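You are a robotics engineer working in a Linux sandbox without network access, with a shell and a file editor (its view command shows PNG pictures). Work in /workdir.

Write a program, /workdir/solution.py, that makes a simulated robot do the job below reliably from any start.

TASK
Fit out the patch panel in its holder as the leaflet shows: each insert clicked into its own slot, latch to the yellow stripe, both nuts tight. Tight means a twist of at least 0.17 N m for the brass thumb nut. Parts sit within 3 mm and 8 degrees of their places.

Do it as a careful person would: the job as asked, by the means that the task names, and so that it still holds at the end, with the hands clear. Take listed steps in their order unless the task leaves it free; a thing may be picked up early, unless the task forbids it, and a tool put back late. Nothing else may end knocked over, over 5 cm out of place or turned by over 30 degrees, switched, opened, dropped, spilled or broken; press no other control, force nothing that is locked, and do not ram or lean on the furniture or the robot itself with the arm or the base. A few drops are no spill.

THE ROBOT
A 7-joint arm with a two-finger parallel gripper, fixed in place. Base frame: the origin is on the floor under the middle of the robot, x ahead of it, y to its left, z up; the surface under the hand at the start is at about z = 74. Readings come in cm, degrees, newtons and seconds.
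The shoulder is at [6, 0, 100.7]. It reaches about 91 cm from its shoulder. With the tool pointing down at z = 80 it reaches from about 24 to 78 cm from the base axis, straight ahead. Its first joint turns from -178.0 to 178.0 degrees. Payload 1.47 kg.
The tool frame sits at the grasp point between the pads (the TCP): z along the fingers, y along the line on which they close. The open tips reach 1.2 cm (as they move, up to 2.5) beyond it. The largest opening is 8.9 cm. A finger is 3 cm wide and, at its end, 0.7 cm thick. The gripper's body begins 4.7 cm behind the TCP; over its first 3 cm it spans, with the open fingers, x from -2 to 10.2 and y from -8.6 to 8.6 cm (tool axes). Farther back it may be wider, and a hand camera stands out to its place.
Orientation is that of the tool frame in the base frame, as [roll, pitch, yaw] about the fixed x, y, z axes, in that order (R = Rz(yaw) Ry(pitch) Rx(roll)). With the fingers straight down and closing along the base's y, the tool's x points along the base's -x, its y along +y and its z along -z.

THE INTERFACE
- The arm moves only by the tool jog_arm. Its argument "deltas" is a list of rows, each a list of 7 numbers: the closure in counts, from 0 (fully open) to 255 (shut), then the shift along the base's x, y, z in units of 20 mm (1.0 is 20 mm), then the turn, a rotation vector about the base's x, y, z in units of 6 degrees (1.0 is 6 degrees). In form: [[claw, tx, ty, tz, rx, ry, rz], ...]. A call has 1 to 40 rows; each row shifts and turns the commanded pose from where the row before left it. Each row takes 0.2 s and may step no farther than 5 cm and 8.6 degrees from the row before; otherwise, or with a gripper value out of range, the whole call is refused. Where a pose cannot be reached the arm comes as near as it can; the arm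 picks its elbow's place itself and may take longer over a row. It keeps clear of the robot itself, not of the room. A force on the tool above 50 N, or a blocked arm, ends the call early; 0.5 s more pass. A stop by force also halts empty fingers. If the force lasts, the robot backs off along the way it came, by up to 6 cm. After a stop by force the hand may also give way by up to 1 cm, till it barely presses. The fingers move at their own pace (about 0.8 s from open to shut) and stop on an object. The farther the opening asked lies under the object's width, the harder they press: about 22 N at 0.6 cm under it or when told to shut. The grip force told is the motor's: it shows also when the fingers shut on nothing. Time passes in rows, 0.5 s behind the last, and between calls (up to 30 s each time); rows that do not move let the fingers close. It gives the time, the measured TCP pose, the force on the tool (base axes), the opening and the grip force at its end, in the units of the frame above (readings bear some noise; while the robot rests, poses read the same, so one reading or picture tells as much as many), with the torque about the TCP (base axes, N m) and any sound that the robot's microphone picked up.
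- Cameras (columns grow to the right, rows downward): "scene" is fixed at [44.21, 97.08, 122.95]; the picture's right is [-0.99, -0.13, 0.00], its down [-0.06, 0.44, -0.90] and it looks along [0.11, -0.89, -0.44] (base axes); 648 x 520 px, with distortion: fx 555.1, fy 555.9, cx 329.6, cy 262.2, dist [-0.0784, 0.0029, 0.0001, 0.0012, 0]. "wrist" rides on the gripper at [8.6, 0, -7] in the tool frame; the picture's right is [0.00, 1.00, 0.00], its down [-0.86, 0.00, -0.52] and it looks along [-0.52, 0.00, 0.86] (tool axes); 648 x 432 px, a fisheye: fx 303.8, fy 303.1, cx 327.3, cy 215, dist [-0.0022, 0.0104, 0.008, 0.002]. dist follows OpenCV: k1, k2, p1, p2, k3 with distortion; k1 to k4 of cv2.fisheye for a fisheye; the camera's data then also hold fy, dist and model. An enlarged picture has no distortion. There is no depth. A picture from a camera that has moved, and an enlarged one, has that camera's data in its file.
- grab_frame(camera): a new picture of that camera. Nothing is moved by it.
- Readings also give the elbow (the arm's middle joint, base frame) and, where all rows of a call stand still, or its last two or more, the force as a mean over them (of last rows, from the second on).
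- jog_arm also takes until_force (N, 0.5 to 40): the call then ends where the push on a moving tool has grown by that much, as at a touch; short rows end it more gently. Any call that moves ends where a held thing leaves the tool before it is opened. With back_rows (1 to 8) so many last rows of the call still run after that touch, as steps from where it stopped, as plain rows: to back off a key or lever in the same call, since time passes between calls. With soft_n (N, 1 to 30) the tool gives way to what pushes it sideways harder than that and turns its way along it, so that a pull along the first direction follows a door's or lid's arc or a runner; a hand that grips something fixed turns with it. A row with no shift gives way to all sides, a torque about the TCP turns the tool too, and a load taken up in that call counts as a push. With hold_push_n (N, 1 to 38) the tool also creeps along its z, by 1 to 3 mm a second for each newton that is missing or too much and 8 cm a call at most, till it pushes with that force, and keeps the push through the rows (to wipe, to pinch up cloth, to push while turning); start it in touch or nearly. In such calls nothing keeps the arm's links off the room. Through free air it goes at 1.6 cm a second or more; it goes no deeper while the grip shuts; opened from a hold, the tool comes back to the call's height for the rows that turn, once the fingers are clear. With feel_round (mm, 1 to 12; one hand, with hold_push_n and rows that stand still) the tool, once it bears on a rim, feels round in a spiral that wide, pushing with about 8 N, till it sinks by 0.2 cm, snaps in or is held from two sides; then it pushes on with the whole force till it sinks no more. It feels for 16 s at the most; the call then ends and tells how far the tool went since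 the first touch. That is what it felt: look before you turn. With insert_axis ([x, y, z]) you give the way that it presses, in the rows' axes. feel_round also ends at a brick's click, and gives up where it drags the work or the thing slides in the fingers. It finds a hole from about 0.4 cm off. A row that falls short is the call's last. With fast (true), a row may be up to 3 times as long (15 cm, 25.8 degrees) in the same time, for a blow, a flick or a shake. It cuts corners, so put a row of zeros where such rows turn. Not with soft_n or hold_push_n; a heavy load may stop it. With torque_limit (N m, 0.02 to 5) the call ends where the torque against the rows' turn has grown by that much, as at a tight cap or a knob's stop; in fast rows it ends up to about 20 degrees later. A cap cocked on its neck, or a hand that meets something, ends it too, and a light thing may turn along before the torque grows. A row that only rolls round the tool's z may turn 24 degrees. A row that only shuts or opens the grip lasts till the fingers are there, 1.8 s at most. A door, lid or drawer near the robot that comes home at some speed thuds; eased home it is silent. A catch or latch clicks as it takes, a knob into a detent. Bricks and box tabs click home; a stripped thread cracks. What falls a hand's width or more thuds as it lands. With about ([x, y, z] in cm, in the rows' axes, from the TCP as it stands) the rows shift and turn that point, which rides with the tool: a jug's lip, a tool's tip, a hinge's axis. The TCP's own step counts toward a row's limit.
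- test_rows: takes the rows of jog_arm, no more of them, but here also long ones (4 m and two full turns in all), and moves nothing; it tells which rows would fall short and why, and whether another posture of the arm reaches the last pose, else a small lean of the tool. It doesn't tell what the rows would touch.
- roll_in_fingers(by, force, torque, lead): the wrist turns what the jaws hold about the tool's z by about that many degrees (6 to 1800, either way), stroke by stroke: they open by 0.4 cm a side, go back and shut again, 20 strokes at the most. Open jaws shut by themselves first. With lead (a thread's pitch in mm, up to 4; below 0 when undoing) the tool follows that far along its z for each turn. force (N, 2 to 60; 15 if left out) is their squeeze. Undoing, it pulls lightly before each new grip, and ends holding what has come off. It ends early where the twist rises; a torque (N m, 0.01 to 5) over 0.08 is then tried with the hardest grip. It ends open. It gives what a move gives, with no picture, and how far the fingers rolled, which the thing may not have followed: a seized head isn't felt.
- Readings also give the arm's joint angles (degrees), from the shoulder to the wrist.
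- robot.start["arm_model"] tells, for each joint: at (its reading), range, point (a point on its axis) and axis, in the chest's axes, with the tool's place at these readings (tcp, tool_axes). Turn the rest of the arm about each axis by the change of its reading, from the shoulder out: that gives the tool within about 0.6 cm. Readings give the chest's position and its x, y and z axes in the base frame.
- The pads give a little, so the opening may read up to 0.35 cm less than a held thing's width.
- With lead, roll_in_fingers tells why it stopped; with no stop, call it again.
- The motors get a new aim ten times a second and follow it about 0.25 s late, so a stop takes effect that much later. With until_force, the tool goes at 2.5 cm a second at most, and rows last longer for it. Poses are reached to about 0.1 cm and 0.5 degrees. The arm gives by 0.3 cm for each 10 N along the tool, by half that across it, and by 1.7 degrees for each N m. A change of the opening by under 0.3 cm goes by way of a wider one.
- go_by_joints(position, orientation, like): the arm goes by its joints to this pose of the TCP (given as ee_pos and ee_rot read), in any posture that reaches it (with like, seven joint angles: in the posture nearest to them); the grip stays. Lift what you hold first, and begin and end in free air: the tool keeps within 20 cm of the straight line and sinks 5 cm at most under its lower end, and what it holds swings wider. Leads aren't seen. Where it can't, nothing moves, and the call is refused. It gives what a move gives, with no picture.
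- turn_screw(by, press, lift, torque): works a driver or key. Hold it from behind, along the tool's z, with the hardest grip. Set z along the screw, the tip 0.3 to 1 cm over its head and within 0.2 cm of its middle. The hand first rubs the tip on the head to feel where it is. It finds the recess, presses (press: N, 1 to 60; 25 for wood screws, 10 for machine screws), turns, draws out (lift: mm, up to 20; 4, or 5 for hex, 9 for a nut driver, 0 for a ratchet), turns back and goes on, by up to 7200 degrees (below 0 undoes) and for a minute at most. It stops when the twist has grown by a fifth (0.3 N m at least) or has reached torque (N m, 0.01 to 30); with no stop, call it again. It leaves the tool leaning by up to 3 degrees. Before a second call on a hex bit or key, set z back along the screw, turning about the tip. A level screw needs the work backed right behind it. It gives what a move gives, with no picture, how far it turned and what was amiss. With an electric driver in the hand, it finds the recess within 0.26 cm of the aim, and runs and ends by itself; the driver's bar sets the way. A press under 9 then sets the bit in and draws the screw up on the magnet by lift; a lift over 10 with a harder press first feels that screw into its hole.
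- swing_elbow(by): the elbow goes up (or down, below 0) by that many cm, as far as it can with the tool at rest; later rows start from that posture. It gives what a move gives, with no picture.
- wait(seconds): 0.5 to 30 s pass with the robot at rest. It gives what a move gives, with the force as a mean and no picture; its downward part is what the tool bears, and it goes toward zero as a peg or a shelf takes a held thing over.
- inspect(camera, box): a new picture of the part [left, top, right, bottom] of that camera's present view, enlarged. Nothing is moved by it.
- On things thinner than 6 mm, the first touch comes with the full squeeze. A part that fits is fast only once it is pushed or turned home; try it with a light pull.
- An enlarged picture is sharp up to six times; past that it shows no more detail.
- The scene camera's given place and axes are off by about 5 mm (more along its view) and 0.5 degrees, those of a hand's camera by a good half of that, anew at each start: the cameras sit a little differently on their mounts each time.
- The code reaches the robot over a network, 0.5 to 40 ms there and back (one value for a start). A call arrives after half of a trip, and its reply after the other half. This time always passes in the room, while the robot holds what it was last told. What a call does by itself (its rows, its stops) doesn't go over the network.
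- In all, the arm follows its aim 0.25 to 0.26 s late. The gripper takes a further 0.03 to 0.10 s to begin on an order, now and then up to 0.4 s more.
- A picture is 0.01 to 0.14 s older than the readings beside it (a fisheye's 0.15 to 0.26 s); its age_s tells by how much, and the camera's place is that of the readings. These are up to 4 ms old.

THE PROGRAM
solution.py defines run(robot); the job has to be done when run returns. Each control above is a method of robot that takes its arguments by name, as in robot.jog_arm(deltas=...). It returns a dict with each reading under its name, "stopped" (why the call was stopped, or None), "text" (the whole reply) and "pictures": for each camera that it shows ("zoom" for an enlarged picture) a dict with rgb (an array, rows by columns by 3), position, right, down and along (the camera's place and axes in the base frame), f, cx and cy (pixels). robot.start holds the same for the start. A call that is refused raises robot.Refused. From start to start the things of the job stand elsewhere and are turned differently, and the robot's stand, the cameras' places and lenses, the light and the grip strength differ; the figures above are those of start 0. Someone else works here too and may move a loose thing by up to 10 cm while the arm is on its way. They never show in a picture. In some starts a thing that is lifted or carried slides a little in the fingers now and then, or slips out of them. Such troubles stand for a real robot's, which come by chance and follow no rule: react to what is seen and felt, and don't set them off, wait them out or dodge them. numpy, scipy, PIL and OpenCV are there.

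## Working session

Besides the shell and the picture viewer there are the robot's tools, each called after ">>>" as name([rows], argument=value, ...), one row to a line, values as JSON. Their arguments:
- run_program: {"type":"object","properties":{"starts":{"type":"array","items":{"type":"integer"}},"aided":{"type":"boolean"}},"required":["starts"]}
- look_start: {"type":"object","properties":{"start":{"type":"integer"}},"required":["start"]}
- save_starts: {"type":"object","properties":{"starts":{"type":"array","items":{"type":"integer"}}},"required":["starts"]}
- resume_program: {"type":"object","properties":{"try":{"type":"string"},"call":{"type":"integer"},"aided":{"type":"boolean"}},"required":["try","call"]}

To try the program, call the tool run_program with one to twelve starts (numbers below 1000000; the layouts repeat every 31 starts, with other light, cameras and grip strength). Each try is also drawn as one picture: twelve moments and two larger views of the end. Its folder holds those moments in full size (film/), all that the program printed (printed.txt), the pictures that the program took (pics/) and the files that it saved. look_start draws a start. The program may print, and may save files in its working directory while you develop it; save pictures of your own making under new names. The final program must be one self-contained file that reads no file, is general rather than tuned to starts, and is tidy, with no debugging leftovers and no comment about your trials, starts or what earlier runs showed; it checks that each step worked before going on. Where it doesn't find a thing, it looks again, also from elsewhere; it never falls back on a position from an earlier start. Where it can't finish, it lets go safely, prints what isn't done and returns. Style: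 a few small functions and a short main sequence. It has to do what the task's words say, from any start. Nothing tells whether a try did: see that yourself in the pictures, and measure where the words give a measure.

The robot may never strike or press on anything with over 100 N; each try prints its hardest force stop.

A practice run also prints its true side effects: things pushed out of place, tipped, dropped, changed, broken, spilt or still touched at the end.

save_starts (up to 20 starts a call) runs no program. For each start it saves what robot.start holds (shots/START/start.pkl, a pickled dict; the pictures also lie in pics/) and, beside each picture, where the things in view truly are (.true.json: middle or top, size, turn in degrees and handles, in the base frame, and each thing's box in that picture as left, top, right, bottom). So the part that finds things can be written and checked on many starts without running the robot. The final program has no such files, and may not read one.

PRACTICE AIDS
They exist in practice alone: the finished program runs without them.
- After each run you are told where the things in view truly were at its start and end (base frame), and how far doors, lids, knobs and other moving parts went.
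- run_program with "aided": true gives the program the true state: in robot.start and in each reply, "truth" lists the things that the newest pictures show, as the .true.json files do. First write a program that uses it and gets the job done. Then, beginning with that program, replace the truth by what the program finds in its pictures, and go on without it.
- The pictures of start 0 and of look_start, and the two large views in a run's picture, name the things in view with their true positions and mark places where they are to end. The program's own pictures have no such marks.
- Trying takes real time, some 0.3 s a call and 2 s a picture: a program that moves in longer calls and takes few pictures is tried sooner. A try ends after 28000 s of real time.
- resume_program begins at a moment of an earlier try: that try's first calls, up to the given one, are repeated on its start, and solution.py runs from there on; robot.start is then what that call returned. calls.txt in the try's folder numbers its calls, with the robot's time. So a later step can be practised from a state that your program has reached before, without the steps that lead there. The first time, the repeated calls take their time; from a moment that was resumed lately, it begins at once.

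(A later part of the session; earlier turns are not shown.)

```bash
cd /workdir && cat src/c_parts.py src/d_panel.py
```

```text
# ---------------------------------------------------------------- the parts' shapes

SPACING = 0.12


def segment(a, b):
    """Points along an edge, each with the edge's direction; short edges get fewer."""
    a, b = np.array(a, float), np.array(b, float)
    length = np.linalg.norm(b - a)
    count = max(round(length * min(length, 1.1) / SPACING), 1)
    steps = (np.arange(count)[:, None] + 0.5) / count
    return np.stack([a + steps * (b - a), np.tile(unit(b - a), (count, 1))], axis=1)


def circle(radius, z, x=0.0):
    angles = np.arange(0, 2 * np.pi, SPACING / radius)
    cos, sin = np.cos(angles), np.sin(angles)
    return np.stack([np.c_[x + radius * cos, radius * sin, z + 0 * cos],
                     np.c_[-sin, cos, 0 * cos]], axis=1)


def box(x, y, z):
    """A box's two corners; a single number is a half width."""
    return np.transpose([(-span, span) if np.isscalar(span) else span for span in (x, y, z)])


def corners(box):
    return np.array(list(product(*box.T)))


class Blocks:
    """A shape made of boxes."""

    def __init__(self, boxes, rings=()):
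        self.boxes = np.array(boxes)
        self.hull = np.concatenate([corners(b) for b in boxes])
        edges = [segment(a, b) for block in boxes for a, b in combinations(corners(block), 2)
                 if np.sum(a != b) == 1]
        self.edges = np.concatenate(edges + list(rings))
        self.dots = self.edges[::4, 0]

    def outline(self, eye, every):
        """The edges that are seen from that point."""
        points = self.edges[::every, 0].T[:, None]
        rays = eye[:, None, None] - points + 1e-9
        near = (self.boxes[:, 0].T[..., None] + 0.01 - points) / rays
        far = (self.boxes[:, 1].T[..., None] - 0.01 - points) / rays
        enter, leave = np.minimum(near, far).max(axis=0), np.maximum(near, far).min(axis=0)
        return self.edges[::every][~np.any((enter < leave) & (leave > 0), axis=0)]


class Discs:
    """A round shape: discs (radius, bottom, top) on the z axis, with a hole through them."""

    def __init__(self, hole, *discs):
        self.discs = np.array(discs)
        self.boxes = np.array([box(radius, radius, ends) for radius, *ends in discs])
        rims = np.concatenate([circle(radius, z) for radius, *ends in discs for z in ends])
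        self.hull = rims[:, 0]
        self.edges = np.concatenate([rims, circle(hole, 0), circle(hole, discs[-1][2])])
        self.dots = np.concatenate([circle(radius, z)[::4, 0] for radius, low, high in discs
                                    for z in np.linspace(low, high, int(high - low) + 2)])

    def outline(self, eye, every):
        edges = [self.edges]
        for radius, low, high in self.discs[self.discs[:, 0] < np.hypot(*eye[:2])]:
            spread = np.arccos(radius / np.hypot(*eye[:2]))
            for angle in np.arctan2(eye[1], eye[0]) + np.array([-spread, spread]):
                x, y = radius * np.cos(angle), radius * np.sin(angle)
                edges.append(segment((x, y, low), (x, y, high)))
        edges = np.concatenate(edges)[::every]
        points, rays = edges[:, :1], eye - edges[:, :1] + 1e-9
        ends = np.sort((self.discs[:, 1:] + (0.01, -0.01) - points[..., 2:]) / rays[..., 2:])
        nearest = -np.sum(points[..., :2] * rays[..., :2], -1) / np.sum(rays[..., :2] ** 2, -1)
        nearest = np.clip(nearest, ends[..., 0].clip(0), ends[..., 1])[..., None]
        inside = np.linalg.norm((points + nearest * rays)[..., :2], axis=-1) < self.discs[:, 0] - 0.01
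        return edges[~np.any(inside & (ends[..., 1] > 0), axis=1)]


# Each part stands on its origin; an insert's latch is at +y; the bar's origin is one hole.
NOSE = box(0.735, 0.815, (0, 0.9))
PORT = box(0.58, (-0.43, 0.35), (0, 0.2))
TEETH = [box(x, (y - 0.165, y + 0.165), (2.6, 3.3))
         for x in ((-0.83, -0.35), (0.35, 0.83)) for y in 0.41 * np.arange(-2, 3)]
SHAPES = {
    "jack": Blocks([NOSE, PORT, box(0.85, 1.05, (0.9, 2.6)), box(0.4, (1.05, 1.22), (0.9, 2.1)),
                    *TEETH]),
    "blank": Blocks([NOSE, box(0.85, 1.05, (0.9, 1.2)), box(0.4, (1.05, 1.22), (0.9, 1.2)),
                     box(0.7, 0.6, (1.2, 2.5))]),
    "spacer": Discs(0.37, (0.7, 0, 3.6)),
    "nut": Discs(0.33, (0.6, 0, 0.5), (1.2, 0.5, 1.4)),
    "bar": Blocks([box((-1, 23.6), 0.7, (0, 1))], [circle(0.35, 1, x) for x in (0, 22.6)]),
}
INSERT, ROUND = ("jack", "blank"), ("spacer", "nut")
PANEL = Blocks([box(14.55, 3.45, (-PANEL_HEIGHT, -1.25)), box(13.35, 2.85, (-1.25, -0.55)),
                box(12.7, 2.2, (-0.55, 0)),
                *(box((x - 0.3, x + 0.3), 0.3, (0, STUD_HEIGHT)) for x in STUD_X)])
HAND = Blocks([box(5, 5, (-30, -15)), box(2.6, 5.2, (-15, -4.2)),
               box((2.6, 10.8), 1.5, (-10.5, -6.2)), box((-5.7, -2.6), 2.5, (-12, -8))])


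def finger_boxes(opening):
    tip = np.interp(opening, (2.3, 3.7, 5.4, 8.9), (TIP, 2.46, 2.23, 1.24))
    return [box(x, np.sort(side * np.add((0, thick), opening / 2)), (tip - high, tip - low))
            for x, thick, low, high in ((1.5, 0.7, 0, 4.2), (0.85, 1.45, 0.95, 4.2),
                                        (1.5, 3, 4.2, 6.5), (1.5, 5, 5.8, 9)) for side in (1, -1)]


@lru_cache
def hand_shape(opening):
    """The wrist, the hand with its camera, and the fingers, in the tool's frame."""
    return Blocks([*HAND.boxes, *finger_boxes(opening)])


@lru_cache
def between_pads(opening):
    return Blocks([box(1.5, opening / 2, (TIP - 4.2, TIP))])


def distances(shape, T, points):
    """How far each point lies from a shape at that pose; below 0 where it is inside."""
    local = place(inverse(T), points)[:, None]
    outside = np.maximum(shape.boxes[:, 0] - local, local - shape.boxes[:, 1])
    return np.min(np.linalg.norm(outside.clip(0), axis=-1) + outside.max(axis=-1).clip(None, 0), 1)


def gap(shape, T, points):
    return distances(shape, T, points).min(initial=10)


@dataclass(eq=False)
class Part:
    kind: str
    pose: np.ndarray
    colour: str = ""
    match: float = 0.0
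    weight: float = 0.0
    sure: bool = False

    @property
    def name(self):
        return f"{self.colour} jack" if self.kind == "jack" else self.kind

    @property
    def shape(self):
        return SHAPES[self.kind]

    @property
    def hull(self):
        return place(self.pose, self.shape.hull)

    @property
    def middle(self):
        return place(self.pose, self.shape.hull.min(axis=0) + np.ptp(self.shape.hull, axis=0) / 2)

    @property
    def tilt(self):
        return np.degrees(np.arccos(np.clip(self.pose[2, 2], -1, 1)))

    def moved(self, T):
        return replace(self, pose=T @ self.pose)

    def facing(self, direction):
        """The normal of the part's side that looks most nearly in that direction."""
        along = direction @ self.pose[:3, :3]
        keep = (1, 1, 0) if self.kind in ROUND else abs(along) == abs(along).max()
        return self.pose[:3, :3] @ unit(along * keep)


# ---------------------------------------------------------------- finding the parts

def drawn(view, kind, T, every=1):
    """A part's visible edges in the picture: their points, pixels and normals."""
    edges = SHAPES[kind].outline(place(inverse(T), view.eye), every)
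    pixels = view.project(place(T, edges[:, 0]))
    along = view.project(place(T, edges[:, 0] + 0.01 * edges[:, 1])) - pixels
    keep = np.linalg.norm(along, axis=-1) > 0.003 * view.scale(T[:3, 3])
    return edges[keep, 0], pixels[keep], unit(along[keep, ::-1] * (-1, 1))


class Edges:
    """The sharp edges that a picture shows round a point; soft shadows are left out."""

    def __init__(self, view, point, hidden=False):
        self.view, self.scale = view, view.scale(point)
        self.open = np.ones(view.rgb.shape[:2], np.float32) * np.logical_not(hidden)
        image, blur = np.log(view.rgb + 12), max(self.scale / 24, 0.9)
        image = cv2.GaussianBlur(image, (0, 0), blur) - cv2.GaussianBlur(image, (0, 0), 3 * blur)
        self.detail = image.mean(axis=-1) * self.open
        x, y = (cv2.Sobel(image, -1, *order) * blur / 2 for order in ((1, 0), (0, 1)))
        self.tensor = np.stack([x * x, x * y, y * y], axis=-1).mean(axis=2) * self.open[..., None]
        slack = np.ones((2 * round(0.05 * self.scale) + 1,) * 2)
        self.maps = np.zeros((12, *self.open.shape), np.int8)
        for layer, angle in zip(self.maps, np.arange(12) * np.pi / 12):
            strength = self.strength(self.tensor, np.float32([np.cos(angle), np.sin(angle)]))
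            layer[:] = self.open * (100 * cv2.blur(cv2.dilate(strength, slack), (3, 3)) - 40)

    @staticmethod
    def across(tensor, normals):
        x, y = normals[..., 0], normals[..., 1]
        return tensor[..., 0] * x * x + 2 * tensor[..., 1] * x * y + tensor[..., 2] * y * y

    def strength(self, tensor, normals):
        """From 0 to 1: how clearly an edge with that normal runs here."""
        across, whole = self.across(tensor, normals), tensor[..., 0] + tensor[..., 2]
        return (across / (whole + 1e-9)) ** 4 * across / (across + 0.05 ** 2)

    def scores(self, kind, T, offsets, every=2):
        """How well a part, or the bar's end, fits at T when shifted by each of the offsets."""
        points, pixels, normals = drawn(self.view, kind, T, every)
        bins = np.round(np.arctan2(*normals.T[::-1]) * 12 / np.pi).astype(int) % 12
        shifts = self.view.project(T[:3, 3] + offsets) - self.view.project(T[:3, 3])
        strides = (1, self.open.shape[1])
        cells = bins * self.open.size + np.round(pixels).astype(int) @ strides
        cells = cells[points[:, 0] < 3.5, None] + np.round(shifts).astype(int) @ strides
        return self.maps.take(cells, mode="clip").sum(axis=0) / 100

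    def rate(self, kind, T):
        """How much of a part's edges shows, and their share in the direction that shows worst."""
        _, pixels, normals = drawn(self.view, kind, T)
        shown = self.view.shows(pixels) & (sample(self.open, pixels) > 0.5)
        if shown.sum() < 30:
            return 0.0, 0.0
        pixels, normals = pixels[shown], normals[shown]
        rates = self.strength(sample(self.tensor, pixels), normals)
        shares = np.linalg.solve(normals.T @ normals + np.eye(2), normals.T * rates @ normals)
        return np.sum(rates - 0.3), np.linalg.eigvals(shares).real.min()

    def pull(self, kind, T, changed, reach):
        """How each changed pose moves a part's edges, and how far off the picture's edges lie."""
        points, pixels, normals = drawn(self.view, kind, T)
        steps = np.linspace(-reach, reach, 21) * self.view.scale(T[:3, 3])
        line = sample(self.tensor, pixels[:, None] + steps[:, None] * normals[:, None])
        clear = self.strength(line, normals[:, None]) * self.view.shows(pixels)[:, None]
        peaks = clear * self.across(line, normals[:, None]) ** 0.25
        best = (peaks * np.exp(-0.5 * (steps / steps[-1]) ** 2)).argmax(axis=1)
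        weights = clear[np.arange(len(best)), best] * (best % 20 > 0) / (0.3 * steps[-1])
        shifts = [self.view.project(place(other, points)) - pixels for other in changed]
        return np.vstack([np.sum(np.multiply(shifts, normals), axis=-1), steps[best]]) * weights


def refined(pictures, kind, T, moved, count, reaches):
    """Pulls a part's edges onto the pictures'; moved(T, x) makes `count` changes to T."""
    for reach in reaches:
        changed = [moved(T, 0.01 * x) for x in np.eye(count)]
        pulls = np.hstack([edges.pull(kind, T, changed, reach) for edges in pictures])
        slopes, misses, x = 100 * pulls[:-1], pulls[-1], np.zeros(count)
        for _ in range(6):
            trusted = slopes / (1 + (x @ slopes - misses) ** 2)
            x = np.linalg.solve(trusted @ slopes.T + 0.1 * np.eye(count), trusted @ misses)
        T = moved(T, x)
    return T


def on_table(T, x):
    """T shifted on the table and turned about its origin (x[2] in tens of degrees)."""
    return pose(T[:3, 3] + (x[0], x[1], 0), 10 * x[2]) @ pose(-T[:3, 3]) @ T


def silhouette(view, points, margin=0):
    """The pixels that a convex thing with these corners covers."""
    mask = np.zeros(view.rgb.shape[:2], np.uint8)
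    pixels = np.int32(np.clip(view.project(points), -1e4, 1e4))
    cv2.fillConvexPoly(mask, cv2.convexHull(pixels), 1)
    return cv2.dilate(mask, np.ones((2 * int(margin) + 1,) * 2)) > 0


def tint(rgb):
    """Colour without brightness."""
    values = np.log(rgb + 12)
    return values - values.mean(axis=-1, keepdims=True)


def colour_name(tints):
    """The colour of the more colourful half of these tints, taken against the table's."""
    if not len(tints):
        return ""
    strengths = np.linalg.norm(tints, axis=-1)
    red, green, blue = np.median(tints[strengths >= np.median(strengths)], axis=0)
    hue, strength = heading((2 * red - green - blue, 3 ** 0.5 * (green - blue))), np.median(strengths)
    if np.linalg.norm((red, green, blue)) < 0.17:
        return "white" if strength > 0.04 else "grey"
    return min(HUES, key=lambda name: abs(wrapped(HUES[name] - hue)))


class Finder(Edges):
    """Finds the parts that are on the table in an enlarged picture."""

    def __init__(self, view, table, table_tint):
        self.table = table
        super().__init__(view, view.ground(np.divide(view.rgb.shape[1::-1], 2), table))
        self.tints = tint(cv2.GaussianBlur(view.rgb, (0, 0), 2)) - table_tint
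        self.bare = np.linalg.norm(self.tints, axis=-1) < 0.04
        odd = cv2.morphologyEx(np.uint8(~self.bare), cv2.MORPH_CLOSE, np.ones((5, 5)))
        core = cv2.distanceTransform(odd, cv2.DIST_L2, 5) > 2.5 * self.scale
        near = cv2.distanceTransform(np.uint8(~core), cv2.DIST_L2, 5) < 3.4 * self.scale
        self.clutter = cv2.dilate(odd * near, np.ones((9, 9))) > 0

    def search(self, kind, pixel):
        """For each yaw, the place around the pixel where that kind of part fits best."""
        offsets = 0.1 * np.array(list(product(range(-12, 13), range(-12, 13), [0])))
        height = 0.6 * SHAPES[kind].hull[:, 2].max()
        origin, found = self.view.ground(pixel, self.table + height) - (0, 0, height), []
        for yaw in SEARCH_YAWS[kind]:
            scores = self.scores(kind, pose(origin, yaw), offsets)
            found.append((scores.max(), pose(origin + offsets[scores.argmax()], yaw)))
        return sorted(found, key=lambda fit: -fit[0])

    def fit(self, kind, T):
        """The part of that kind that fits best near T."""
        if kind == "bar":
            T = max((T @ pose(yaw=turn) for turn in np.arange(-8, 8, 0.4)),
                    key=lambda T: self.rate(kind, T))
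        part = Part(kind, refined([self], kind, T, on_table, 3, (0.25, 0.15, 0.1, 0.07)))
        part.weight, part.match = self.rate(kind, part.pose)
        part.colour = colour_name(self.tints[silhouette(self.view, part.hull)])
        return part

    def plausible(self, part):
        view = self.view
        if part.kind == "bar":
            pixels = view.project(place(part.pose, [(0, 0, 1), (0.75, 0, 1), (-0.7, 0, 1)]))
            hole, *rim = sample(view.rgb, pixels).sum(axis=-1)
            whole = view.shows(pixels).all() and hole < 0.75 * min(rim)
        else:
            whole = view.shows(view.project(part.hull), 0).all()
        return whole and part.colour in COLOURS[part.kind] and part.match > LEAST_MATCH[part.kind]

    def explain(self, pixel):
        """The part that explains the edges around the pixel best, if any does."""
        fits = []
        for kind in SHAPES:
            for total, T in self.search(kind, pixel)[:{"jack": 6, "blank": 3}.get(kind, 1)]:
                if total > 8 and self.view.shows(self.view.project(T[:3, 3])):
                    fits.append(self.fit(kind, T))
        best = max(filter(self.plausible, fits), key=lambda part: part.weight, default=None)
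        return self.latch_side(best) if best and best.kind in INSERT else best

    def latch_side(self, part):
        """The insert, turned so that its latch lies where a view from the side shows its ends."""
        def ends(T):
            points, pixels, normals = drawn(self.view, part.kind, T)
            short = abs(points[:, 1] - 1.15) < 0.05
            pixels, normals = pixels[short, None], normals[short, None]
            steps = np.linspace(-0.06, 0.06, 9)[:, None] * self.scale
            across = self.across(sample(self.tensor, pixels + steps * normals), normals)
            return np.sqrt(abs(across)).max(axis=1).mean() + 0.005

        if abs(unit(place(inverse(part.pose), self.view.eye))[1]) > 0.08:
            return part
        turned = part.pose @ pose(yaw=180)
        lead = ends(part.pose) / ends(turned)
        return replace(part, pose=part.pose if lead > 1 else turned, sure=max(lead, 1 / lead) > 2)

    def could_see(self, part, hidden):
        """Whether a part, or the bar's end, would lie in plain view."""
        dots = part.shape.dots
        pixels = self.view.project(place(part.pose, dots[dots[:, 0] < 2]))
        return self.view.shows(pixels).all() and sample(np.float32(hidden), pixels).mean() < 0.3

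    def clearest_spot(self, hidden, tried):
        """The small spot that has most edges all round, if there is one."""
        whole = self.tensor[..., :1] + self.tensor[..., 2:]
        edges = self.tensor / (whole + 0.06 ** 2) * (whole > 0.03 ** 2) * ~hidden[..., None]
        small = cv2.resize(edges, None, fx=0.25, fy=0.25, interpolation=cv2.INTER_AREA)
        xx, xy, yy = cv2.split(cv2.GaussianBlur(small, (0, 0), 0.17 * self.scale))
        spots = ((xx + yy) / 2 - np.hypot((xx - yy) / 2, xy)) * (tried[::4, ::4] == 0)
        row, column = np.unravel_index(spots.argmax(), spots.shape)
        return 4 * np.array([column, row]) + 2 if spots.max() > 0.05 else None

    def parts(self, hidden, expected):
        """Tries the places where parts are expected, then each spot that stands out."""
        hints = [self.view.project(part.pose[:3, 3] + (0, 0, 0.6) if part.kind == "bar" else part.middle)
                 for part in expected]
        hidden, found = hidden | self.clutter, []
        tried = np.zeros(hidden.shape, np.uint8)
        for _ in range(25):
            pixel = hints.pop() if hints else self.clearest_spot(hidden, tried)
            if pixel is None:
                break
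            part = self.explain(pixel)
            cv2.circle(tried, np.int32(pixel).tolist(), int(self.scale), 1, -1)
            if part and all(np.linalg.norm(part.middle - p.middle) > 1.3 for p in found):
                hidden |= silhouette(self.view, part.hull, 0.2 * self.scale)
                found.append(part)
        return found


SEARCH_YAWS = {"jack": range(0, 180, 6), "blank": range(0, 180, 6), "spacer": [0], "nut": [0],
               "bar": range(0, 360, 6)}
LEAST_MATCH = {"jack": 0.33, "blank": 0.41, "spacer": 0.4, "nut": 0.5, "bar": 0.4}
HUES = {"red": 3, "orange": 32, "yellow": 50, "green": 110, "blue": 220}
COLOURS = {"jack": ["white", *HUES], "blank": ["grey", "white"], "spacer": ["white"],
           "nut": ["yellow", "orange"], "bar": ["grey", "white"]}


# ---------------------------------------------------------------- the panel

def spot_panel(view, around, radius):
    """The pose that best fits a dark plate with a yellow stripe, and how well it fits."""
    step = 0.25
    grid = np.arange(-radius, radius, step)
    flat, shown = view.flatten(pose(around), grid, grid)
    flat = flat / np.median(flat[shown], axis=0) * shown[..., None] + ~shown[..., None]
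    yellow = np.float32(np.clip(yellowness(flat), 0, 0.4))
    images = [cv2.morphologyEx(yellow, cv2.MORPH_TOPHAT, np.ones((7, 7))),
              np.float32(np.clip(flat[..., 2], 0.3, 1.0))]
    x, y = np.meshgrid(*[np.arange(-60, 61) * step] * 2)
    best = (-1.0, None)
    for yaw in np.arange(-180, 180, 3.0):
        u, v, _ = np.moveaxis(place(pose(yaw=-yaw), np.stack([x, y, 0 * x], axis=-1)), -1, 0)
        near = (abs(u) < 14) & (abs(v) < 4.5)
        stripe = (abs(u) < STRIPE_END) & (abs(v - 1.7) < 0.3)
        plate = (abs(u) < 12.7) & (abs(v) < 2.2)
        score = 1.0
        for image, mark in zip(images, (stripe, ~plate)):
            mark = np.float32((mark - mark[near].mean()) * near)
            score = score * np.maximum(cv2.filter2D(image, -1, mark / mark[mark > 0].sum()), 0)
        row, column = np.unravel_index(score.argmax(), score.shape)
        if score.max() > best[0]:
            best = (score.max(), pose(np.add(around, (grid[column], grid[row], 0)), yaw))
    return best[1], best[0]


def blob_middle(values, xs, ys):
    """Centroid and area of the bright blob nearest to a patch's middle, if it stands free."""
    low, high = np.percentile(values, 25), np.percentile(values, 99.5)
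    labels, count = ndimage.label(values > (low + high) / 2)
    if high < 1.5 * low + 10 or not count:
        return None
    x, y = np.meshgrid(xs, ys)
    distance = np.hypot(x - xs.mean(), y - ys.mean())
    blob = labels == labels.flat[np.where(labels, distance, 99).argmin()]
    if blob[[0, -1]].any() or blob[:, [0, -1]].any():
        return None
    return x[blob].mean(), y[blob].mean(), blob.sum() * (xs[1] - xs[0]) * (ys[1] - ys[0])


def digit_marks(view, panel, reach):
    marks = []
    offsets = np.arange(-0.5 - reach, 0.5 + reach, 0.015)
    for slot, (dx, y, area) in zip(SLOT_X, DIGITS):
        flat, shown = view.flatten(panel, slot + dx + offsets, y + offsets)
        found = blob_middle(flat.min(axis=-1) * shown, slot + dx + offsets, y + offsets)
        if found and shown.mean() > 0.95 and 0.7 < found[2] / area < 1.5:
            marks += [((slot + dx, y), found[:2], axis) for axis in (0, 1)]
    return marks


def stripe_marks(view, panel, reach):
    marks = []
    middle, width = (STRIPE_NEAR + STRIPE_FAR) / 2, STRIPE_FAR - STRIPE_NEAR
    ys = middle + np.arange(-0.35 - reach, 0.35 + reach, 0.01)
    for x in np.arange(-9.0, 9.1, 1.5):
        flat, shown = view.flatten(panel, x + np.linspace(-0.3, 0.3, 9), ys)
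        profile = yellowness(flat).mean(axis=1)
        yellow = ys[profile > (profile.min() + profile.max()) / 2]
        if shown.all() and np.ptp(profile) > 20 and abs(np.ptp(yellow) - width) < 0.07:
            marks.append(((x, middle), (x, yellow.mean()), 1))
    return marks


def panel_marks(view, panel, reach):
    """The print as seen: (point on the panel, pixel, the panel's axis that it tells)."""
    marks = digit_marks(view, panel, reach) + stripe_marks(view, panel, reach)
    return [((*point, 0), view.project(place(panel, (*seen, 0))), axis)
            for point, seen, axis in marks]


def mark_errors(view, panel, marks):
    if not marks:
        return np.zeros(0)
    points, pixels, axes = map(np.array, zip(*marks))
    errors = place(inverse(panel), view.ground(pixels, panel[2, 3])) - points
    return errors[np.arange(len(axes)), axes]


def calibrate(views, panel):
    """The camera's mount error and the panel's pose that make all views agree."""
    def apply(x):
        for view in views:
            view.camera = view.stated @ nudge(x)
        return panel @ pose(x[6:9], x[9])

    def errors(x):
        moved = apply(x)
        found = [mark_errors(view, moved, m) / 0.015 for view, m in zip(views, marks)]
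        return np.concatenate(found + [x[:6] / 0.5, x[8:9] / 0.5])

    x = np.zeros(10)
    for reach in (0.7, 0.3, 0.1):
        moved = apply(x)
        marks = [panel_marks(view, moved, reach) for view in views]
        x = least_squares(errors, x, loss="soft_l1").x
    good = sum(len(m) >= 12 for m in marks)
    if good < 4 or np.median(abs(errors(x))) > 1.5:
        raise Trouble("the views of the panel do not agree")
    return nudge(x), apply(x)


def follow_panel(view, panel):
    """The panel's pose in this view; it has a little play in its holder."""
    def errors(x):
        return np.r_[mark_errors(view, panel @ pose((*x[:2], 0), x[2]), marks) / 0.015, x / 0.1]

    marks = panel_marks(view, panel, 0.15)
    x = least_squares(errors, np.zeros(3), loss="soft_l1").x
    return panel @ pose((*x[:2], 0), x[2])
```

```bash
cd /workdir && cat src/e_arm.py src/f_cell.py src/g_pick.py
```

```text
# ---------------------------------------------------------------- the arm

def hand_down(at, yaw):
    return pose(at, yaw, roll=180)


def lean_and_yaw(T):
    """Splits the tool's orientation into a lean (rotation vector) and a yaw."""
    axis = np.cross([0, 0, -1], T[:3, 2])
    lean = unit(axis) * np.degrees(np.arctan2(np.linalg.norm(axis), -T[2, 2]))
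    return lean, heading((nudge([0, 0, 0, *-lean]) @ T)[:3, 0])


def wrist_of(T):
    """For this tool pose: the arm's stretch, and about where the last joint stands."""
    wrist = place(T, (0, 0, -TOOL_LENGTH))
    inward = place(inverse(T), SHOULDER) * (1, 1, 0)
    stretch = np.linalg.norm(wrist + T[:3, :3] @ unit(inward) * WRIST_OFFSET - SHOULDER)
    return stretch, wrapped(180 - heading(inward))


def in_reach(T):
    """Whether the arm gets there; a bent arm that points the tool outward has its wrist low."""
    stretch, twist = wrist_of(T)
    outward = T[:2, 2] @ unit(T[:2, 3] - SHOULDER[:2])
    return max(22, 75 * outward) < stretch < ARM_LENGTH and abs(twist) < 160


def leaning(towards, lean):
    """The turn that leans a downward tool's tip towards that heading."""
    return pose(yaw=towards) @ pose(pitch=-lean) @ pose(yaw=-towards)


def within_reach(T, pivot=(0, 0, TIP)):
    """T, leant outward about a point of the tool by as little as the arm's length needs."""
    point = place(T, pivot)
    for lean in np.arange(0, 30, 0.25):
        leant = pose(point) @ leaning(heading(point - SHOULDER), lean) @ pose(-point) @ T
        if wrist_of(leant)[0] < ARM_LENGTH + 0.3:
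            break
    return leant


def claw_for(opening):
    return float(np.interp(opening, (0, 0.75, 5.4, 8.85), (SHUT, 230, 100, 0)))


class Arm:
    """Moves the tool to absolute poses and keeps the latest readings."""

    def __init__(self, robot):
        self.robot = robot
        self.claw = 0
        self.heard = ""
        self.mount = np.eye(4)
        self.read(robot.start)
        self.aim = self.tool
        self.lens = View(robot.start["pictures"]["wrist"])
        self.to_camera = inverse(self.tool) @ self.lens.stated

    def read(self, reply):
        self.reply = reply
        roll, pitch, yaw = reply["ee_rot"]
        self.tool = pose(reply["ee_pos"], yaw, pitch, roll)
        self.width = reply["width"]
        self.force = np.array(reply.get("mean force", reply["ft_force"]))
        self.twist = reply["joint angles"][6]
        self.heard += str(reply.get("heard", ""))

    @property
    def holding(self):
        return self.claw == SHUT and self.width > 0.5

    def follow(self, path, rest=0, **options):
        """Sends the tool through these poses; tells why it stopped short, if it did."""
        rows = []
        for T in list(path) + [path[-1] if len(path) else self.aim] * rest:
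            turn = turn_of(T @ inverse(self.aim))
            rows.append([self.claw, *(T[:3, 3] - self.aim[:3, 3]) / 2, *turn / 6])
            self.aim = T
        for first in range(0, len(rows), 40):
            self.read(self.robot.jog_arm(deltas=np.array(rows[first:first + 40]).tolist(),
                                         **options))
            if self.reply["stopped"]:
                self.aim = self.tool
            if self.claw == SHUT and not self.holding:
                raise Trouble("the fingers are empty")
            if self.reply["stopped"]:
                return self.reply["stopped"]
        return None

    def line(self, start, goal, twist, step):
        """Poses along a straight line that turn the last joint within its range."""
        (lean0, yaw0), (lean1, yaw1) = lean_and_yaw(start), lean_and_yaw(goal)
        swing = wrapped(heading(goal[:3, 3] - SHOULDER) - heading(start[:3, 3] - SHOULDER))
        about = twist - wrist_of(goal)[1] + swing
        turn = about + wrapped(yaw1 - yaw0 - about)
        shift = goal[:3, 3] - start[:3, 3]
        angle = np.linalg.norm(lean1 - lean0) + abs(turn)
        count = int(max(np.linalg.norm(shift) / step, angle / 8.3)) + 1
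        return [pose(start[:3, 3] + s * shift) @ nudge([0, 0, 0, *(lean0 + s * (lean1 - lean0))])
                @ hand_down((0, 0, 0), yaw0 + s * turn) for s in np.arange(1, count + 1) / count]

    def path(self, goals, step=4.0):
        poses, start, twist = [], self.aim, self.twist
        for goal in goals:
            if not np.allclose(start, goal, atol=1e-4):
                poses += self.line(start, goal, twist, step)
                start, twist = goal, wrist_of(goal)[1]
        return poses

    def move(self, *goals, rest=0):
        """Goes through the goals in free air."""
        for waypoints in (goals, goals[-1:]):
            stopped = self.follow(self.path(waypoints), rest)
            miss = inverse(self.aim) @ self.tool
            if not stopped and np.linalg.norm(np.r_[miss[:3, 3], turn_of(miss) / 5]) < 0.9:
                return
            self.aim = self.tool
            if stopped:
                break
        raise Trouble(f"the arm did not arrive ({stopped or 'out of reach'})")

    def shift(self, goal, force, step=1.0):
        """Goes slowly to a pose nearby; tells whether a touch of that force stopped it."""
        return self.follow(self.line(self.aim, goal, self.twist, step), rest=1, until_force=force)

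    def settle(self, goal, force=6):
        """Goes exactly to a pose nearby; tells whether it got there without a touch."""
        for _ in range(4):
            if self.shift(goal, force):
                return False
            miss = inverse(goal) @ self.tool
            off = place(miss, (0, 0, TIP + 1)) - (0, 0, TIP + 1)
            if np.hypot(*off[:2]) < 0.06 and abs(off[2]) < 0.1:
                break
            self.aim = goal @ nudge(0.7 * np.r_[miss[:3, 3], turn_of(miss)])
        return True

    def grip(self, opening):
        self.claw = claw_for(opening)
        self.follow([], rest=1)

    def face(self, bearing, by_joints_only=False):
        """Goes to a high post that looks out on that bearing, with the elbow up."""
        at = SHOULDER + place(pose(yaw=bearing), (46, 0, 4))
        goal = pose(at) @ leaning(bearing, 15) @ hand_down((0, 0, 0), bearing + 210)
        if not by_joints_only:
            self.move(within_reach(raised(self.aim, max(at[2] - 10 - self.aim[2, 3], 0))), goal)
        angles = Rotation.from_matrix(goal[:3, :3]).as_euler("xyz", degrees=True)
        like = [bearing, 0, 0, 105, 0, 75, wrist_of(goal)[1]]
        self.read(self.robot.go_by_joints(position=at.tolist(), orientation=angles.tolist(),
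                                          like=like))
        self.aim = goal
        self.follow([], rest=4)

    def overview(self):
        return View(self.robot.grab_frame(camera="wrist")["pictures"]["wrist"], self.mount)

    def zoom(self, point, span):
        """An enlarged picture that spans so many cm around the point."""
        camera = self.tool @ self.to_camera @ self.mount
        half = self.lens.data["f"] * np.arctan(span / 2 / np.linalg.norm(point - camera[:3, 3]))
        size = np.array(self.lens.rgb.shape[1::-1])
        half = int(np.clip(half, 54, size.min() / 2))
        corner = np.clip(self.lens.project(point, camera) - half, 0, size - 2 * half).astype(int)
        reply = self.robot.inspect(camera="wrist", box=[*corner.tolist(),
                                                        *(corner + 2 * half).tolist()])
        view = View(reply["pictures"]["zoom"], self.mount)
        view.tool, view.opening, view.subject = self.tool, round(self.width, 1), (point, span)
        return view


# ---------------------------------------------------------------- what is on the table

GRID = np.arange(-60, 60, 0.5)
NEAR_TILES = ((-21, 0), (-21, -20), (0, -20), (0, 0), (21, 0), (21, -20))
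FAR_TILES = ((42, -10), (27, 12), (-27, 12))


def covered(view, parts):
    """The pixels that the fingers and these parts cover."""
    fingers = [place(view.tool, corners(block)) for block in finger_boxes(view.opening)]
    things = fingers + [part.hull for part in parts]
    return np.any([silhouette(view, points, 3) for points in things], axis=0)


class Cell:
    """The panel, the parts and the free room, as last seen."""

    def __init__(self, arm, panel):
        self.arm, self.panel = arm, panel
        self.loose, self.fitted = [], []
        self.held = self.stray = None
        self.first_views, self.first_parts, self.table_tint = [], [], None
        u, v = np.meshgrid(GRID, GRID)
        self.bare = np.zeros(u.shape, bool)
        self.in_front = (v < 7) | (v < 11.5) & (abs(u) < 28)
        self.map_room()

    @property
    def table(self):
        return self.panel[2, 3] - PANEL_HEIGHT

    def map_room(self):
        """For each place, how deep it lies in room that was not seen to be empty."""
        free = cv2.morphologyEx(np.uint8(self.bare | self.in_front), cv2.MORPH_CLOSE, np.ones((5, 5)))
        free = cv2.morphologyEx(free, cv2.MORPH_OPEN, np.ones((5, 5)))
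        inside, outside = (cv2.distanceTransform(side, cv2.DIST_L2, 5) for side in (1 - free, free))
        self.depths = (inside - outside) / 2

    def crowding(self, T, opening):
        """How far the hand may reach into the leaflet, which leans back, or other things."""
        u, v, z = place(inverse(self.panel) @ T, hand_shape(opening).dots[::3]).T
        height = z + PANEL_HEIGHT
        depths = sample(self.depths, (np.c_[u, v - 0.45 * height] - GRID[0]) * 2)
        return np.max(depths[height < 28] + 1.0, initial=0)

    def obstacles(self, but=None):
        parts = [part for part in self.loose + self.fitted if part is not but]
        return np.concatenate([place(self.panel, PANEL.dots)]
                              + [place(part.pose, part.shape.dots) for part in parts])

    def viewpoint(self, point, distance, turn=30.0, lean=0.0, slant=25.0):
        """The free tool pose nearest to the wished one from which the camera sees the point.

        turn is counted from the camera lying on the robot's side; slant from the tool's axis.
        """
        outward, opening = heading(point - SHOULDER), round(self.arm.width, 1)
        changes = product((0, 20, -20, 45, -45, 90, -90), (0, 5, 10, 20, 30, 40, -15, -30),
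                          (0, 7, 14, -10, -20), (0, 3, 8))
        for change in sorted(changes, key=lambda change: np.abs(change) @ (0.3, 1, 0.7, 2)):
            yaw, tilt, angle, length = np.add((outward + 180 + turn, lean, slant, distance), change)
            T = leaning(outward, tilt) @ hand_down((0, 0, 0), yaw)
            T[:3, 3] = point - place(T, CAMERA + place(pose(pitch=-min(angle, 38)), (0, 0, length)))
            lowest = place(T, hand_shape(opening).hull)[:, 2].min() - self.panel[2, 3]
            if in_reach(T) and lowest > STUD_HEIGHT + 1.2 and not self.crowding(T, opening):
                return T
        raise Trouble("no place to look from")

    def route(self, goal, height):
        """Waypoints up to that height over the table, across in front of the leaflet, and down."""
        hull = hand_shape(round(self.arm.width, 1)).hull
        hull = np.r_[hull, self.held.hull] if self.held else hull
        ends = []
        for T in (self.arm.aim, goal):
            T = raised(T, max(self.table + height - place(T, hull)[:, 2].min(), 0))
            behind = max(place(inverse(self.panel), T[:3, 3])[1] - 1, 0)
            ends.append([within_reach(T), within_reach(pose(-behind * self.panel[:3, 1]) @ T)])
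        return ends[0] + ends[1][::-1] + [goal]

    def travel(self, goal):
        """Goes to a pose in free air, no higher than the things on the way need."""
        route = self.route(goal, 5.6)
        tall = self.obstacles()
        tall = tall[tall[:, 2] > self.table + 4.7]
        hand, held = hand_shape(round(self.arm.width, 1)), self.held
        for T in self.arm.path(route[:-1], step=1.5):
            if gap(hand, T, tall) < 1.0 or held and gap(held.shape, T @ held.pose, tall) < 1.0:
                route = self.route(goal, PANEL_HEIGHT + STUD_HEIGHT + 1.6)
                break
        self.arm.move(*route, rest=4)

    def picture(self, point, span, distance=38, **wishes):
        self.travel(self.viewpoint(point, distance, **wishes))
        return self.arm.zoom(point, span)

    def hidden(self, view):
        """The pixels that the fingers, the panel and the parts on it cover."""
        panel = [silhouette(view, place(self.panel, corners(block)), 3) for block in PANEL.boxes]
        return np.any(panel, axis=0) | covered(view, self.fitted)

    def update(self, view):
        """Takes over what a picture shows of the loose parts and the bare table."""
        finder, hidden = Finder(view, self.table, self.table_tint), self.hidden(view)
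        expected = [part for part in self.loose if finder.could_see(part, hidden)]
        found = finder.parts(hidden, expected)
        self.loose = found + [old for old in self.loose if old not in expected
                              and all(np.linalg.norm(old.middle - new.middle) > 1.3 for new in found)]
        bare = finder.bare & ~hidden
        for part in found:
            bare |= silhouette(view, part.hull, 0.2 * finder.scale)
        pixels = view.project(place(self.panel, np.stack(
            np.broadcast_arrays(*np.meshgrid(GRID, GRID), -PANEL_HEIGHT), axis=-1)))
        self.bare |= view.shows(pixels) & (sample(np.float32(bare), pixels) > 0.5)
        self.map_room()
        return found

    def tile(self, u, v, turn=-30):
        return self.picture(place(self.panel, (u, v, -PANEL_HEIGHT)), 33, turn=turn, slant=20)

    def survey(self):
        """Finds the parts; the pictures are kept, to tell later where something has changed."""
        views = [self.tile(u, v) for u, v in NEAR_TILES]
        self.table_tint = np.median([tint(view.rgb[::8, ::8]) for view in views], axis=(0, 1, 2))
        for view in views:
            self.update(view)
        for u, v in FAR_TILES:
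            with suppress(Trouble):
                views.append(self.tile(u, v))
        self.first_views, self.first_parts = views, list(self.loose)

    def find(self, name):
        """The standing parts of that name; if none is known, the table is searched again."""
        here = place(inverse(self.panel), self.arm.tool[:3, 3])[:2]
        tiles = sorted(NEAR_TILES + FAR_TILES, key=lambda tile: np.linalg.norm(tile - here))
        for look in [(*here, -30), (*here, 90)] + [(*tile, 40) for tile in tiles]:
            if not any(part.name == name for part in self.loose):
                with suppress(Trouble):
                    self.update(self.tile(*look))
        return [part for part in self.loose if part.name == name]


def spot_from_above(arm):
    """Looks round from high posts until the panel's digits are seen."""
    def spot(view):
        ahead = SHOULDER + 55 * unit((arm.tool[:3, 3] - SHOULDER) * (1, 1, 0))
        return spot_panel(view, (*ahead[:2], TABLE_ABOUT + PANEL_HEIGHT), 55)[0][:3, 3]

    start = heading(arm.tool[:3, 3] - SHOULDER)
    guess = spot(arm.lens)
    for turn in (0, 35, -35, 70, -70, 105, -105, None):
        arm.face(heading(guess - SHOULDER), by_joints_only=True)
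        for _ in range(2):
            view = arm.zoom(guess, 42)
            panel, _ = spot_panel(view, guess, 22)
            guess = panel[:3, 3]
            if len(digit_marks(view, panel, 0.7)) >= 10:
                return panel
        if turn is not None:
            arm.face(start + turn, by_joints_only=True)
            guess = spot(arm.overview())
    raise Trouble("the panel is not to be seen")


def locate_panel(arm):
    """Finds the panel and calibrates the hand camera on views of it from all sides."""
    cell, views = Cell(arm, spot_from_above(arm)), []
    for u, span, distance, turn, lean, slant in (
            (0, 30, 34, 30, 0, 25), (-5, 14, 19, 40, 0, 30), (-5, 14, 22, 100, 25, 25),
            (0, 24, 24, 180, 25, 30), (5, 14, 22, -100, 25, 25), (5, 14, 19, -80, 0, 30),
            (0, 24, 30, -30, 0, 20)):
        point = place(cell.panel, (u, 0, 0))
        views.append(cell.picture(point, span, distance, turn=turn, lean=lean, slant=slant))
    arm.mount, cell.panel = calibrate(views, cell.panel)
    return cell


# ---------------------------------------------------------------- picking up and setting down

# For fitting a part: the fingertips' height on it, and the span of its y between the pads.
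GRIPS = {"jack": (1.4, -1.05, 1.22), "blank": (1.35, -0.6, 0.6), "spacer": (2.0, -0.7, 0.7),
         "nut": (0.22, -1.2, 1.2), "bar": (0.22, -0.7, 0.7)}
# From this tilt a part that is let go still settles upright.
SETTLES = {"jack": 15, "blank": 24, "spacer": 12, "nut": 22, "bar": 45}
LEANS = np.arange(-36, 61, 6)
SPARE = 0.9
DETOUR = 8


@dataclass
class Grasp:
    """A tool pose, the width that it closes on, what speaks against it and the part's top."""
    pose: np.ndarray
    width: float
    cost: float = 0.0
    top: float = 0.0
    fits: bool = False
    spare: float = SPARE

    @property
    def opening(self):
        return round(self.width + self.spare, 1)


def leant_hand(at, yaw, lean):
    """The tool's pose with its fingertips at that point, leant away from its camera."""
    return pose(at, yaw, -lean) @ hand_down((0, 0, TIP), 0)


def fitting_grasps(part):
    """The upright grasps with which a part can go straight to its seat."""
    height, low, high = GRIPS[part.kind]
    if part.kind == "bar":
        ways = [(8.8, 180), (13.8, 0)]
    else:
        ways = [(0, yaw) for yaw in range(0, 360, 15 if part.kind in ROUND else 180)]
    return [Grasp(part.pose @ leant_hand((x, (low + high) / 2, height), yaw, 0), high - low,
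                  top=part.hull[:, 2].max(), fits=True) for x, yaw in ways]


def resting_turn(held):
    """The hand's turn that stands the held part up, or else lays it flat, and how far it fails."""
    if held.kind == "bar" and abs(held.pose[1, 2]) > 0.7:
        return pose(roll=-50 * held.pose[1, 2]) @ hand_down((0, 0, 0), 0), 100 * abs(held.pose[2, 0])
    down = np.array([np.sin(np.radians(-LEANS)), 0 * LEANS, np.cos(np.radians(LEANS))])
    tips = TIP * down[2] + 1.5 * abs(down[0])
    hand = np.maximum(tips + 0.15, (HAND.hull @ down).max(axis=0) + 1.4)
    tilts = np.degrees(np.arccos(np.clip(-held.pose[:3, 2] @ down, -1, 1)))
    faults = np.where(tilts < SETTLES[held.kind], tilts, 100 + abs(tilts - 90))
    faults[(held.hull @ down).max(axis=0) < hand] = 999
    return leant_hand((0, 0, 0), 0, LEANS[faults.argmin()]), faults.min()


def moving_grasps(part):
    """Grasps that serve to take a part elsewhere and stand it up, however it lies."""
    grasps, middle, top = [], part.middle, part.hull[:, 2].max()
    level = 2 if part.kind in ROUND else abs(part.pose[2, :2]).argmin()
    for yaw, lean in product(heading(part.pose[:3, level]) + np.arange(0, 360, 15), LEANS):
        T = leant_hand(middle, yaw, lean)
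        askew = np.degrees(np.arccos(min(part.facing(T[:3, 1]) @ T[:3, 1], 1)))
        x, y, z = place(inverse(T), place(part.pose, part.shape.edges[:, 0])).T
        for shift, depth in product((-1, -0.5, 0, 0.5, 1), np.arange(-1.2, 1.3, 0.3)):
            between = (abs(x - shift) < 1.5) & (z < TIP + depth)
            firm = (abs(x - shift) < 1.2) & (z < TIP + depth - 0.5)
            if firm.any() and np.ptp(y[between]) < min(np.ptp(y[firm]) + 0.7, 4):
                low, high = y[between].min(), y[between].max()
                tool = T.copy()
                tool[:3, 3] = place(T, (shift, (low + high) / 2, depth))
                fault = resting_turn(part.moved(inverse(tool)))[1]
                cost = abs(lean) / 25 + askew / 4 + fault / 4 + abs(shift) + 2 * max(0.3 - depth, 0)
                grasps.append(Grasp(tool, high - low, DETOUR + cost, top))
    return grasps


def hover_for(cell, grasp):
    lowest = place(grasp.pose, hand_shape(grasp.opening).hull)[:, 2].min()
    return raised(grasp.pose, max(cell.table + 4.3, grasp.top + 0.7) - lowest)


def grasp_cost(cell, grasp, obstacles):
    """Small where the hand has room all round, infinite where it cannot go."""
    T, hand = grasp.pose, hand_shape(grasp.opening)
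    if (place(T, hand.hull)[:, 2].min() < cell.table + 0.14
            or place(T, HAND.hull)[:, 2].min() < cell.table + 1.39
            or not (in_reach(T) and in_reach(hover_for(cell, grasp)))):
        return np.inf
    near = obstacles[np.linalg.norm(obstacles - place(T, (0, 0, -7)), axis=1) < 18]
    room = min(gap(hand, T, near), gap(between_pads(grasp.opening), T, near) + 0.1)
    if room < 0.2:
        return np.inf
    twist = wrist_of(T)[1]
    return (grasp.cost + 20 * cell.crowding(T, grasp.opening) + 4 * max(1.2 - room, 0)
            + max(abs(twist) - 130, 0) / 15 + abs(twist - wrist_of(cell.arm.tool)[1]) / 150)


def best_grasp(cell, grasps, obstacles):
    """The best of these grasps, with its whole cost."""
    best = Grasp(np.eye(4), 0, np.inf)
    for grasp in sorted(grasps, key=lambda grasp: grasp.cost):
        cost = grasp_cost(cell, grasp, obstacles) if grasp.cost < best.cost else np.inf
        if cost < best.cost:
            best = replace(grasp, cost=cost)
    return best


def plan(cell, part, rather=None):
    """The best grasp of a standing part; one like the grasp `rather` is preferred."""
    def best_of(grasps):
        for grasp in grasps if rather else ():
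            grasp.cost += 2 * (np.linalg.norm(turn_of(inverse(rather.pose) @ grasp.pose)) > 20)
        return best_grasp(cell, grasps, cell.obstacles(but=part))

    best = best_of(fitting_grasps(part))
    return best if best.cost < DETOUR else best_of(fitting_grasps(part) + moving_grasps(part))


def look_closely(cell, part, grasp):
    """Hovers over a part and sees it anew; gives None if it no longer stands there."""
    cell.arm.grip(grasp.opening)
    cell.travel(hover_for(cell, grasp))
    if part.kind == "bar":
        view = cell.arm.zoom(place(cell.arm.tool, (5, 0, 6)), 24)
    else:
        view = cell.arm.zoom(part.middle, 10)
    seen = [new for new in cell.update(view) if new.name == part.name]
    cell.loose = [other for other in cell.loose if other is not part]
    return min(seen, key=lambda new: np.linalg.norm(new.middle - part.middle), default=None)


def close_on(cell, part, grasp):
    """Goes down round a part, shuts the fingers and checks what they hold."""
    arm, cell.stray = cell.arm, part
    cell.loose = [other for other in cell.loose if other is not part]
    if not (arm.settle(raised(hover_for(cell, grasp), -0.4)) and arm.settle(grasp.pose, force=5)):
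        raise Trouble(f"the fingers touched something beside the {part.name}")
    arm.grip(0)
    least, most = (grasp.width - 0.4, grasp.width + 0.15) if grasp.fits else (0.8, grasp.width + 0.4)
    if not least < arm.width < most:
        arm.grip(grasp.opening)
        raise Trouble(f"the fingers did not close on the {part.name}")
    held = part.moved(inverse(grasp.pose))
    if not grasp.fits:
        squaring = np.degrees(np.cross(held.facing(np.array([0, 1, 0])), (0, 1, 0)))
        held = held.moved(nudge([*held.middle * (1, 0, 1), *squaring]) @ pose(-held.middle))
    elif part.kind in ROUND:
        held.pose[:3, :3] = hand_down((0, 0, 0), 0)[:3, :3]
    cell.held = held.moved(pose(place(inverse(arm.tool), grasp.pose[:3, 3]) * (1, 0, 1)))
    cell.stray = None


def let_go(cell, spare=SPARE):
    """Opens the fingers; gives the part where it was left."""
    arm = cell.arm
    part, cell.held = cell.held.moved(arm.tool), None
    arm.grip(arm.width + spare)
    return part


def regrasp_cost(cell, part, obstacles):
    """How hard it would be to take up a part that is left like this."""
    if part.tilt > SETTLES[part.kind]:
        at = (*part.middle[:2], cell.table + 1)
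        grasps = [Grasp(leant_hand(at, heading(part.pose[:3, 2]), -30), 2.4)]
    else:
        grasps = fitting_grasps(replace(part, pose=upright(part.pose, cell.table)))[:2]
    return min(best_grasp(cell, grasps, obstacles).cost, 30)


def place_to_rest(cell):
    """The tool pose that rests the held part on a free spot, from which it can be taken again."""
    arm, held, obstacles = cell.arm, cell.held, cell.obstacles()
    turn, options = resting_turn(held)[0], []
    height = 1.3 * abs(turn[2, 1])  # a hand that leans sideways needs room for its lower finger
    for u, v, yaw in product(range(-27, 28, 3), range(-27, -5, 3), range(0, 360, 45)):
        spot = place(cell.panel, (u, v, height - PANEL_HEIGHT))
        T = pose(yaw=heading(cell.panel[:3, 0]) + yaw) @ turn
        part = held.moved(T)
        T = pose(spot - (*part.middle[:2], part.hull[:, 2].min())) @ T
        if 35 < apart(pose(spot), pose(SHOULDER)) < 67 and in_reach(T):
            options.append((apart(T, arm.tool) / 10, T, held.moved(T)))
    best = Grasp(np.eye(4), 0, np.inf)
    for way, T, part in sorted(options, key=lambda option: option[0]):
        if way < best.cost and (room := gap(part.shape, part.pose, obstacles)) > 2.2:
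            cost = way + max(4 - room, 0) + regrasp_cost(cell, part, obstacles)
            rest = Grasp(T, arm.width, cost, part.hull[:, 2].max())
            best = min(best, best_grasp(cell, [rest], obstacles), key=lambda rest: rest.cost)
    return best


def set_down(cell):
    """Rests the held part on the table in front of the panel; gives it where it was left."""
    arm, held = cell.arm, cell.held
    rest = place_to_rest(cell)
    if rest.cost == np.inf:
        raise Trouble(f"there is no room to set down the {held.name}")
    cell.travel(within_reach(raised(rest.pose, 4.3)))
    if not arm.settle(raised(rest.pose, 0.9), force=4) and arm.tool[2, 3] > rest.pose[2, 3] + 1.6:
        raise Trouble(f"something is in the way of the {held.name}")
    arm.shift(raised(rest.pose, -0.7), 2.5, step=0.1)
    part = let_go(cell)
    arm.move(within_reach(raised(arm.tool, 4)))
    return part


def fetch(cell, name):
    """Takes up a standing part of that name; one that is hard to get at is first moved."""
    arm, looked_round, doubts, missed = cell.arm, False, 0, []
    part = None
    for _ in range(14):
        if not part:
            parts = cell.find(name) if len(missed) < 2 else []
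            if not parts:
                colour, _, kind = name.rpartition(" ")
                cell.stray = missed[0] if missed else Part(kind, cell.panel, colour)
                raise Trouble(f"no {name} is seen standing on the table")
            part, grasp = min(((part, plan(cell, part)) for part in parts),
                              key=lambda pair: pair[1].cost - 10 * pair[0].match)
        if grasp.cost > 14 and not looked_round:
            cell.update(cell.tile(*place(inverse(cell.panel), part.middle)[:2] + (0, 4)))
            part, looked_round = None, True
            continue
        if grasp.cost == np.inf:
            raise Trouble(f"the {name} cannot be reached")
        before, part = part, look_closely(cell, part, grasp)
        if not part:
            missed.append(before)
            continue
        grasp = plan(cell, part, rather=grasp)
        change = inverse(hover_for(cell, grasp)) @ arm.tool
        if np.linalg.norm(change[:3, 3]) > 1.5 or np.linalg.norm(turn_of(change)) > 25:
            continue
        if grasp.fits and part.kind in INSERT and not part.sure and doubts < 3:
            doubts += 1
            continue
        close_on(cell, part, grasp)
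        if grasp.fits:
            return
        part = set_down(cell)
        cell.loose.append(replace(part, pose=upright(part.pose, cell.table)))
        part = None
    raise Trouble(f"the {name} could not be taken up")
```

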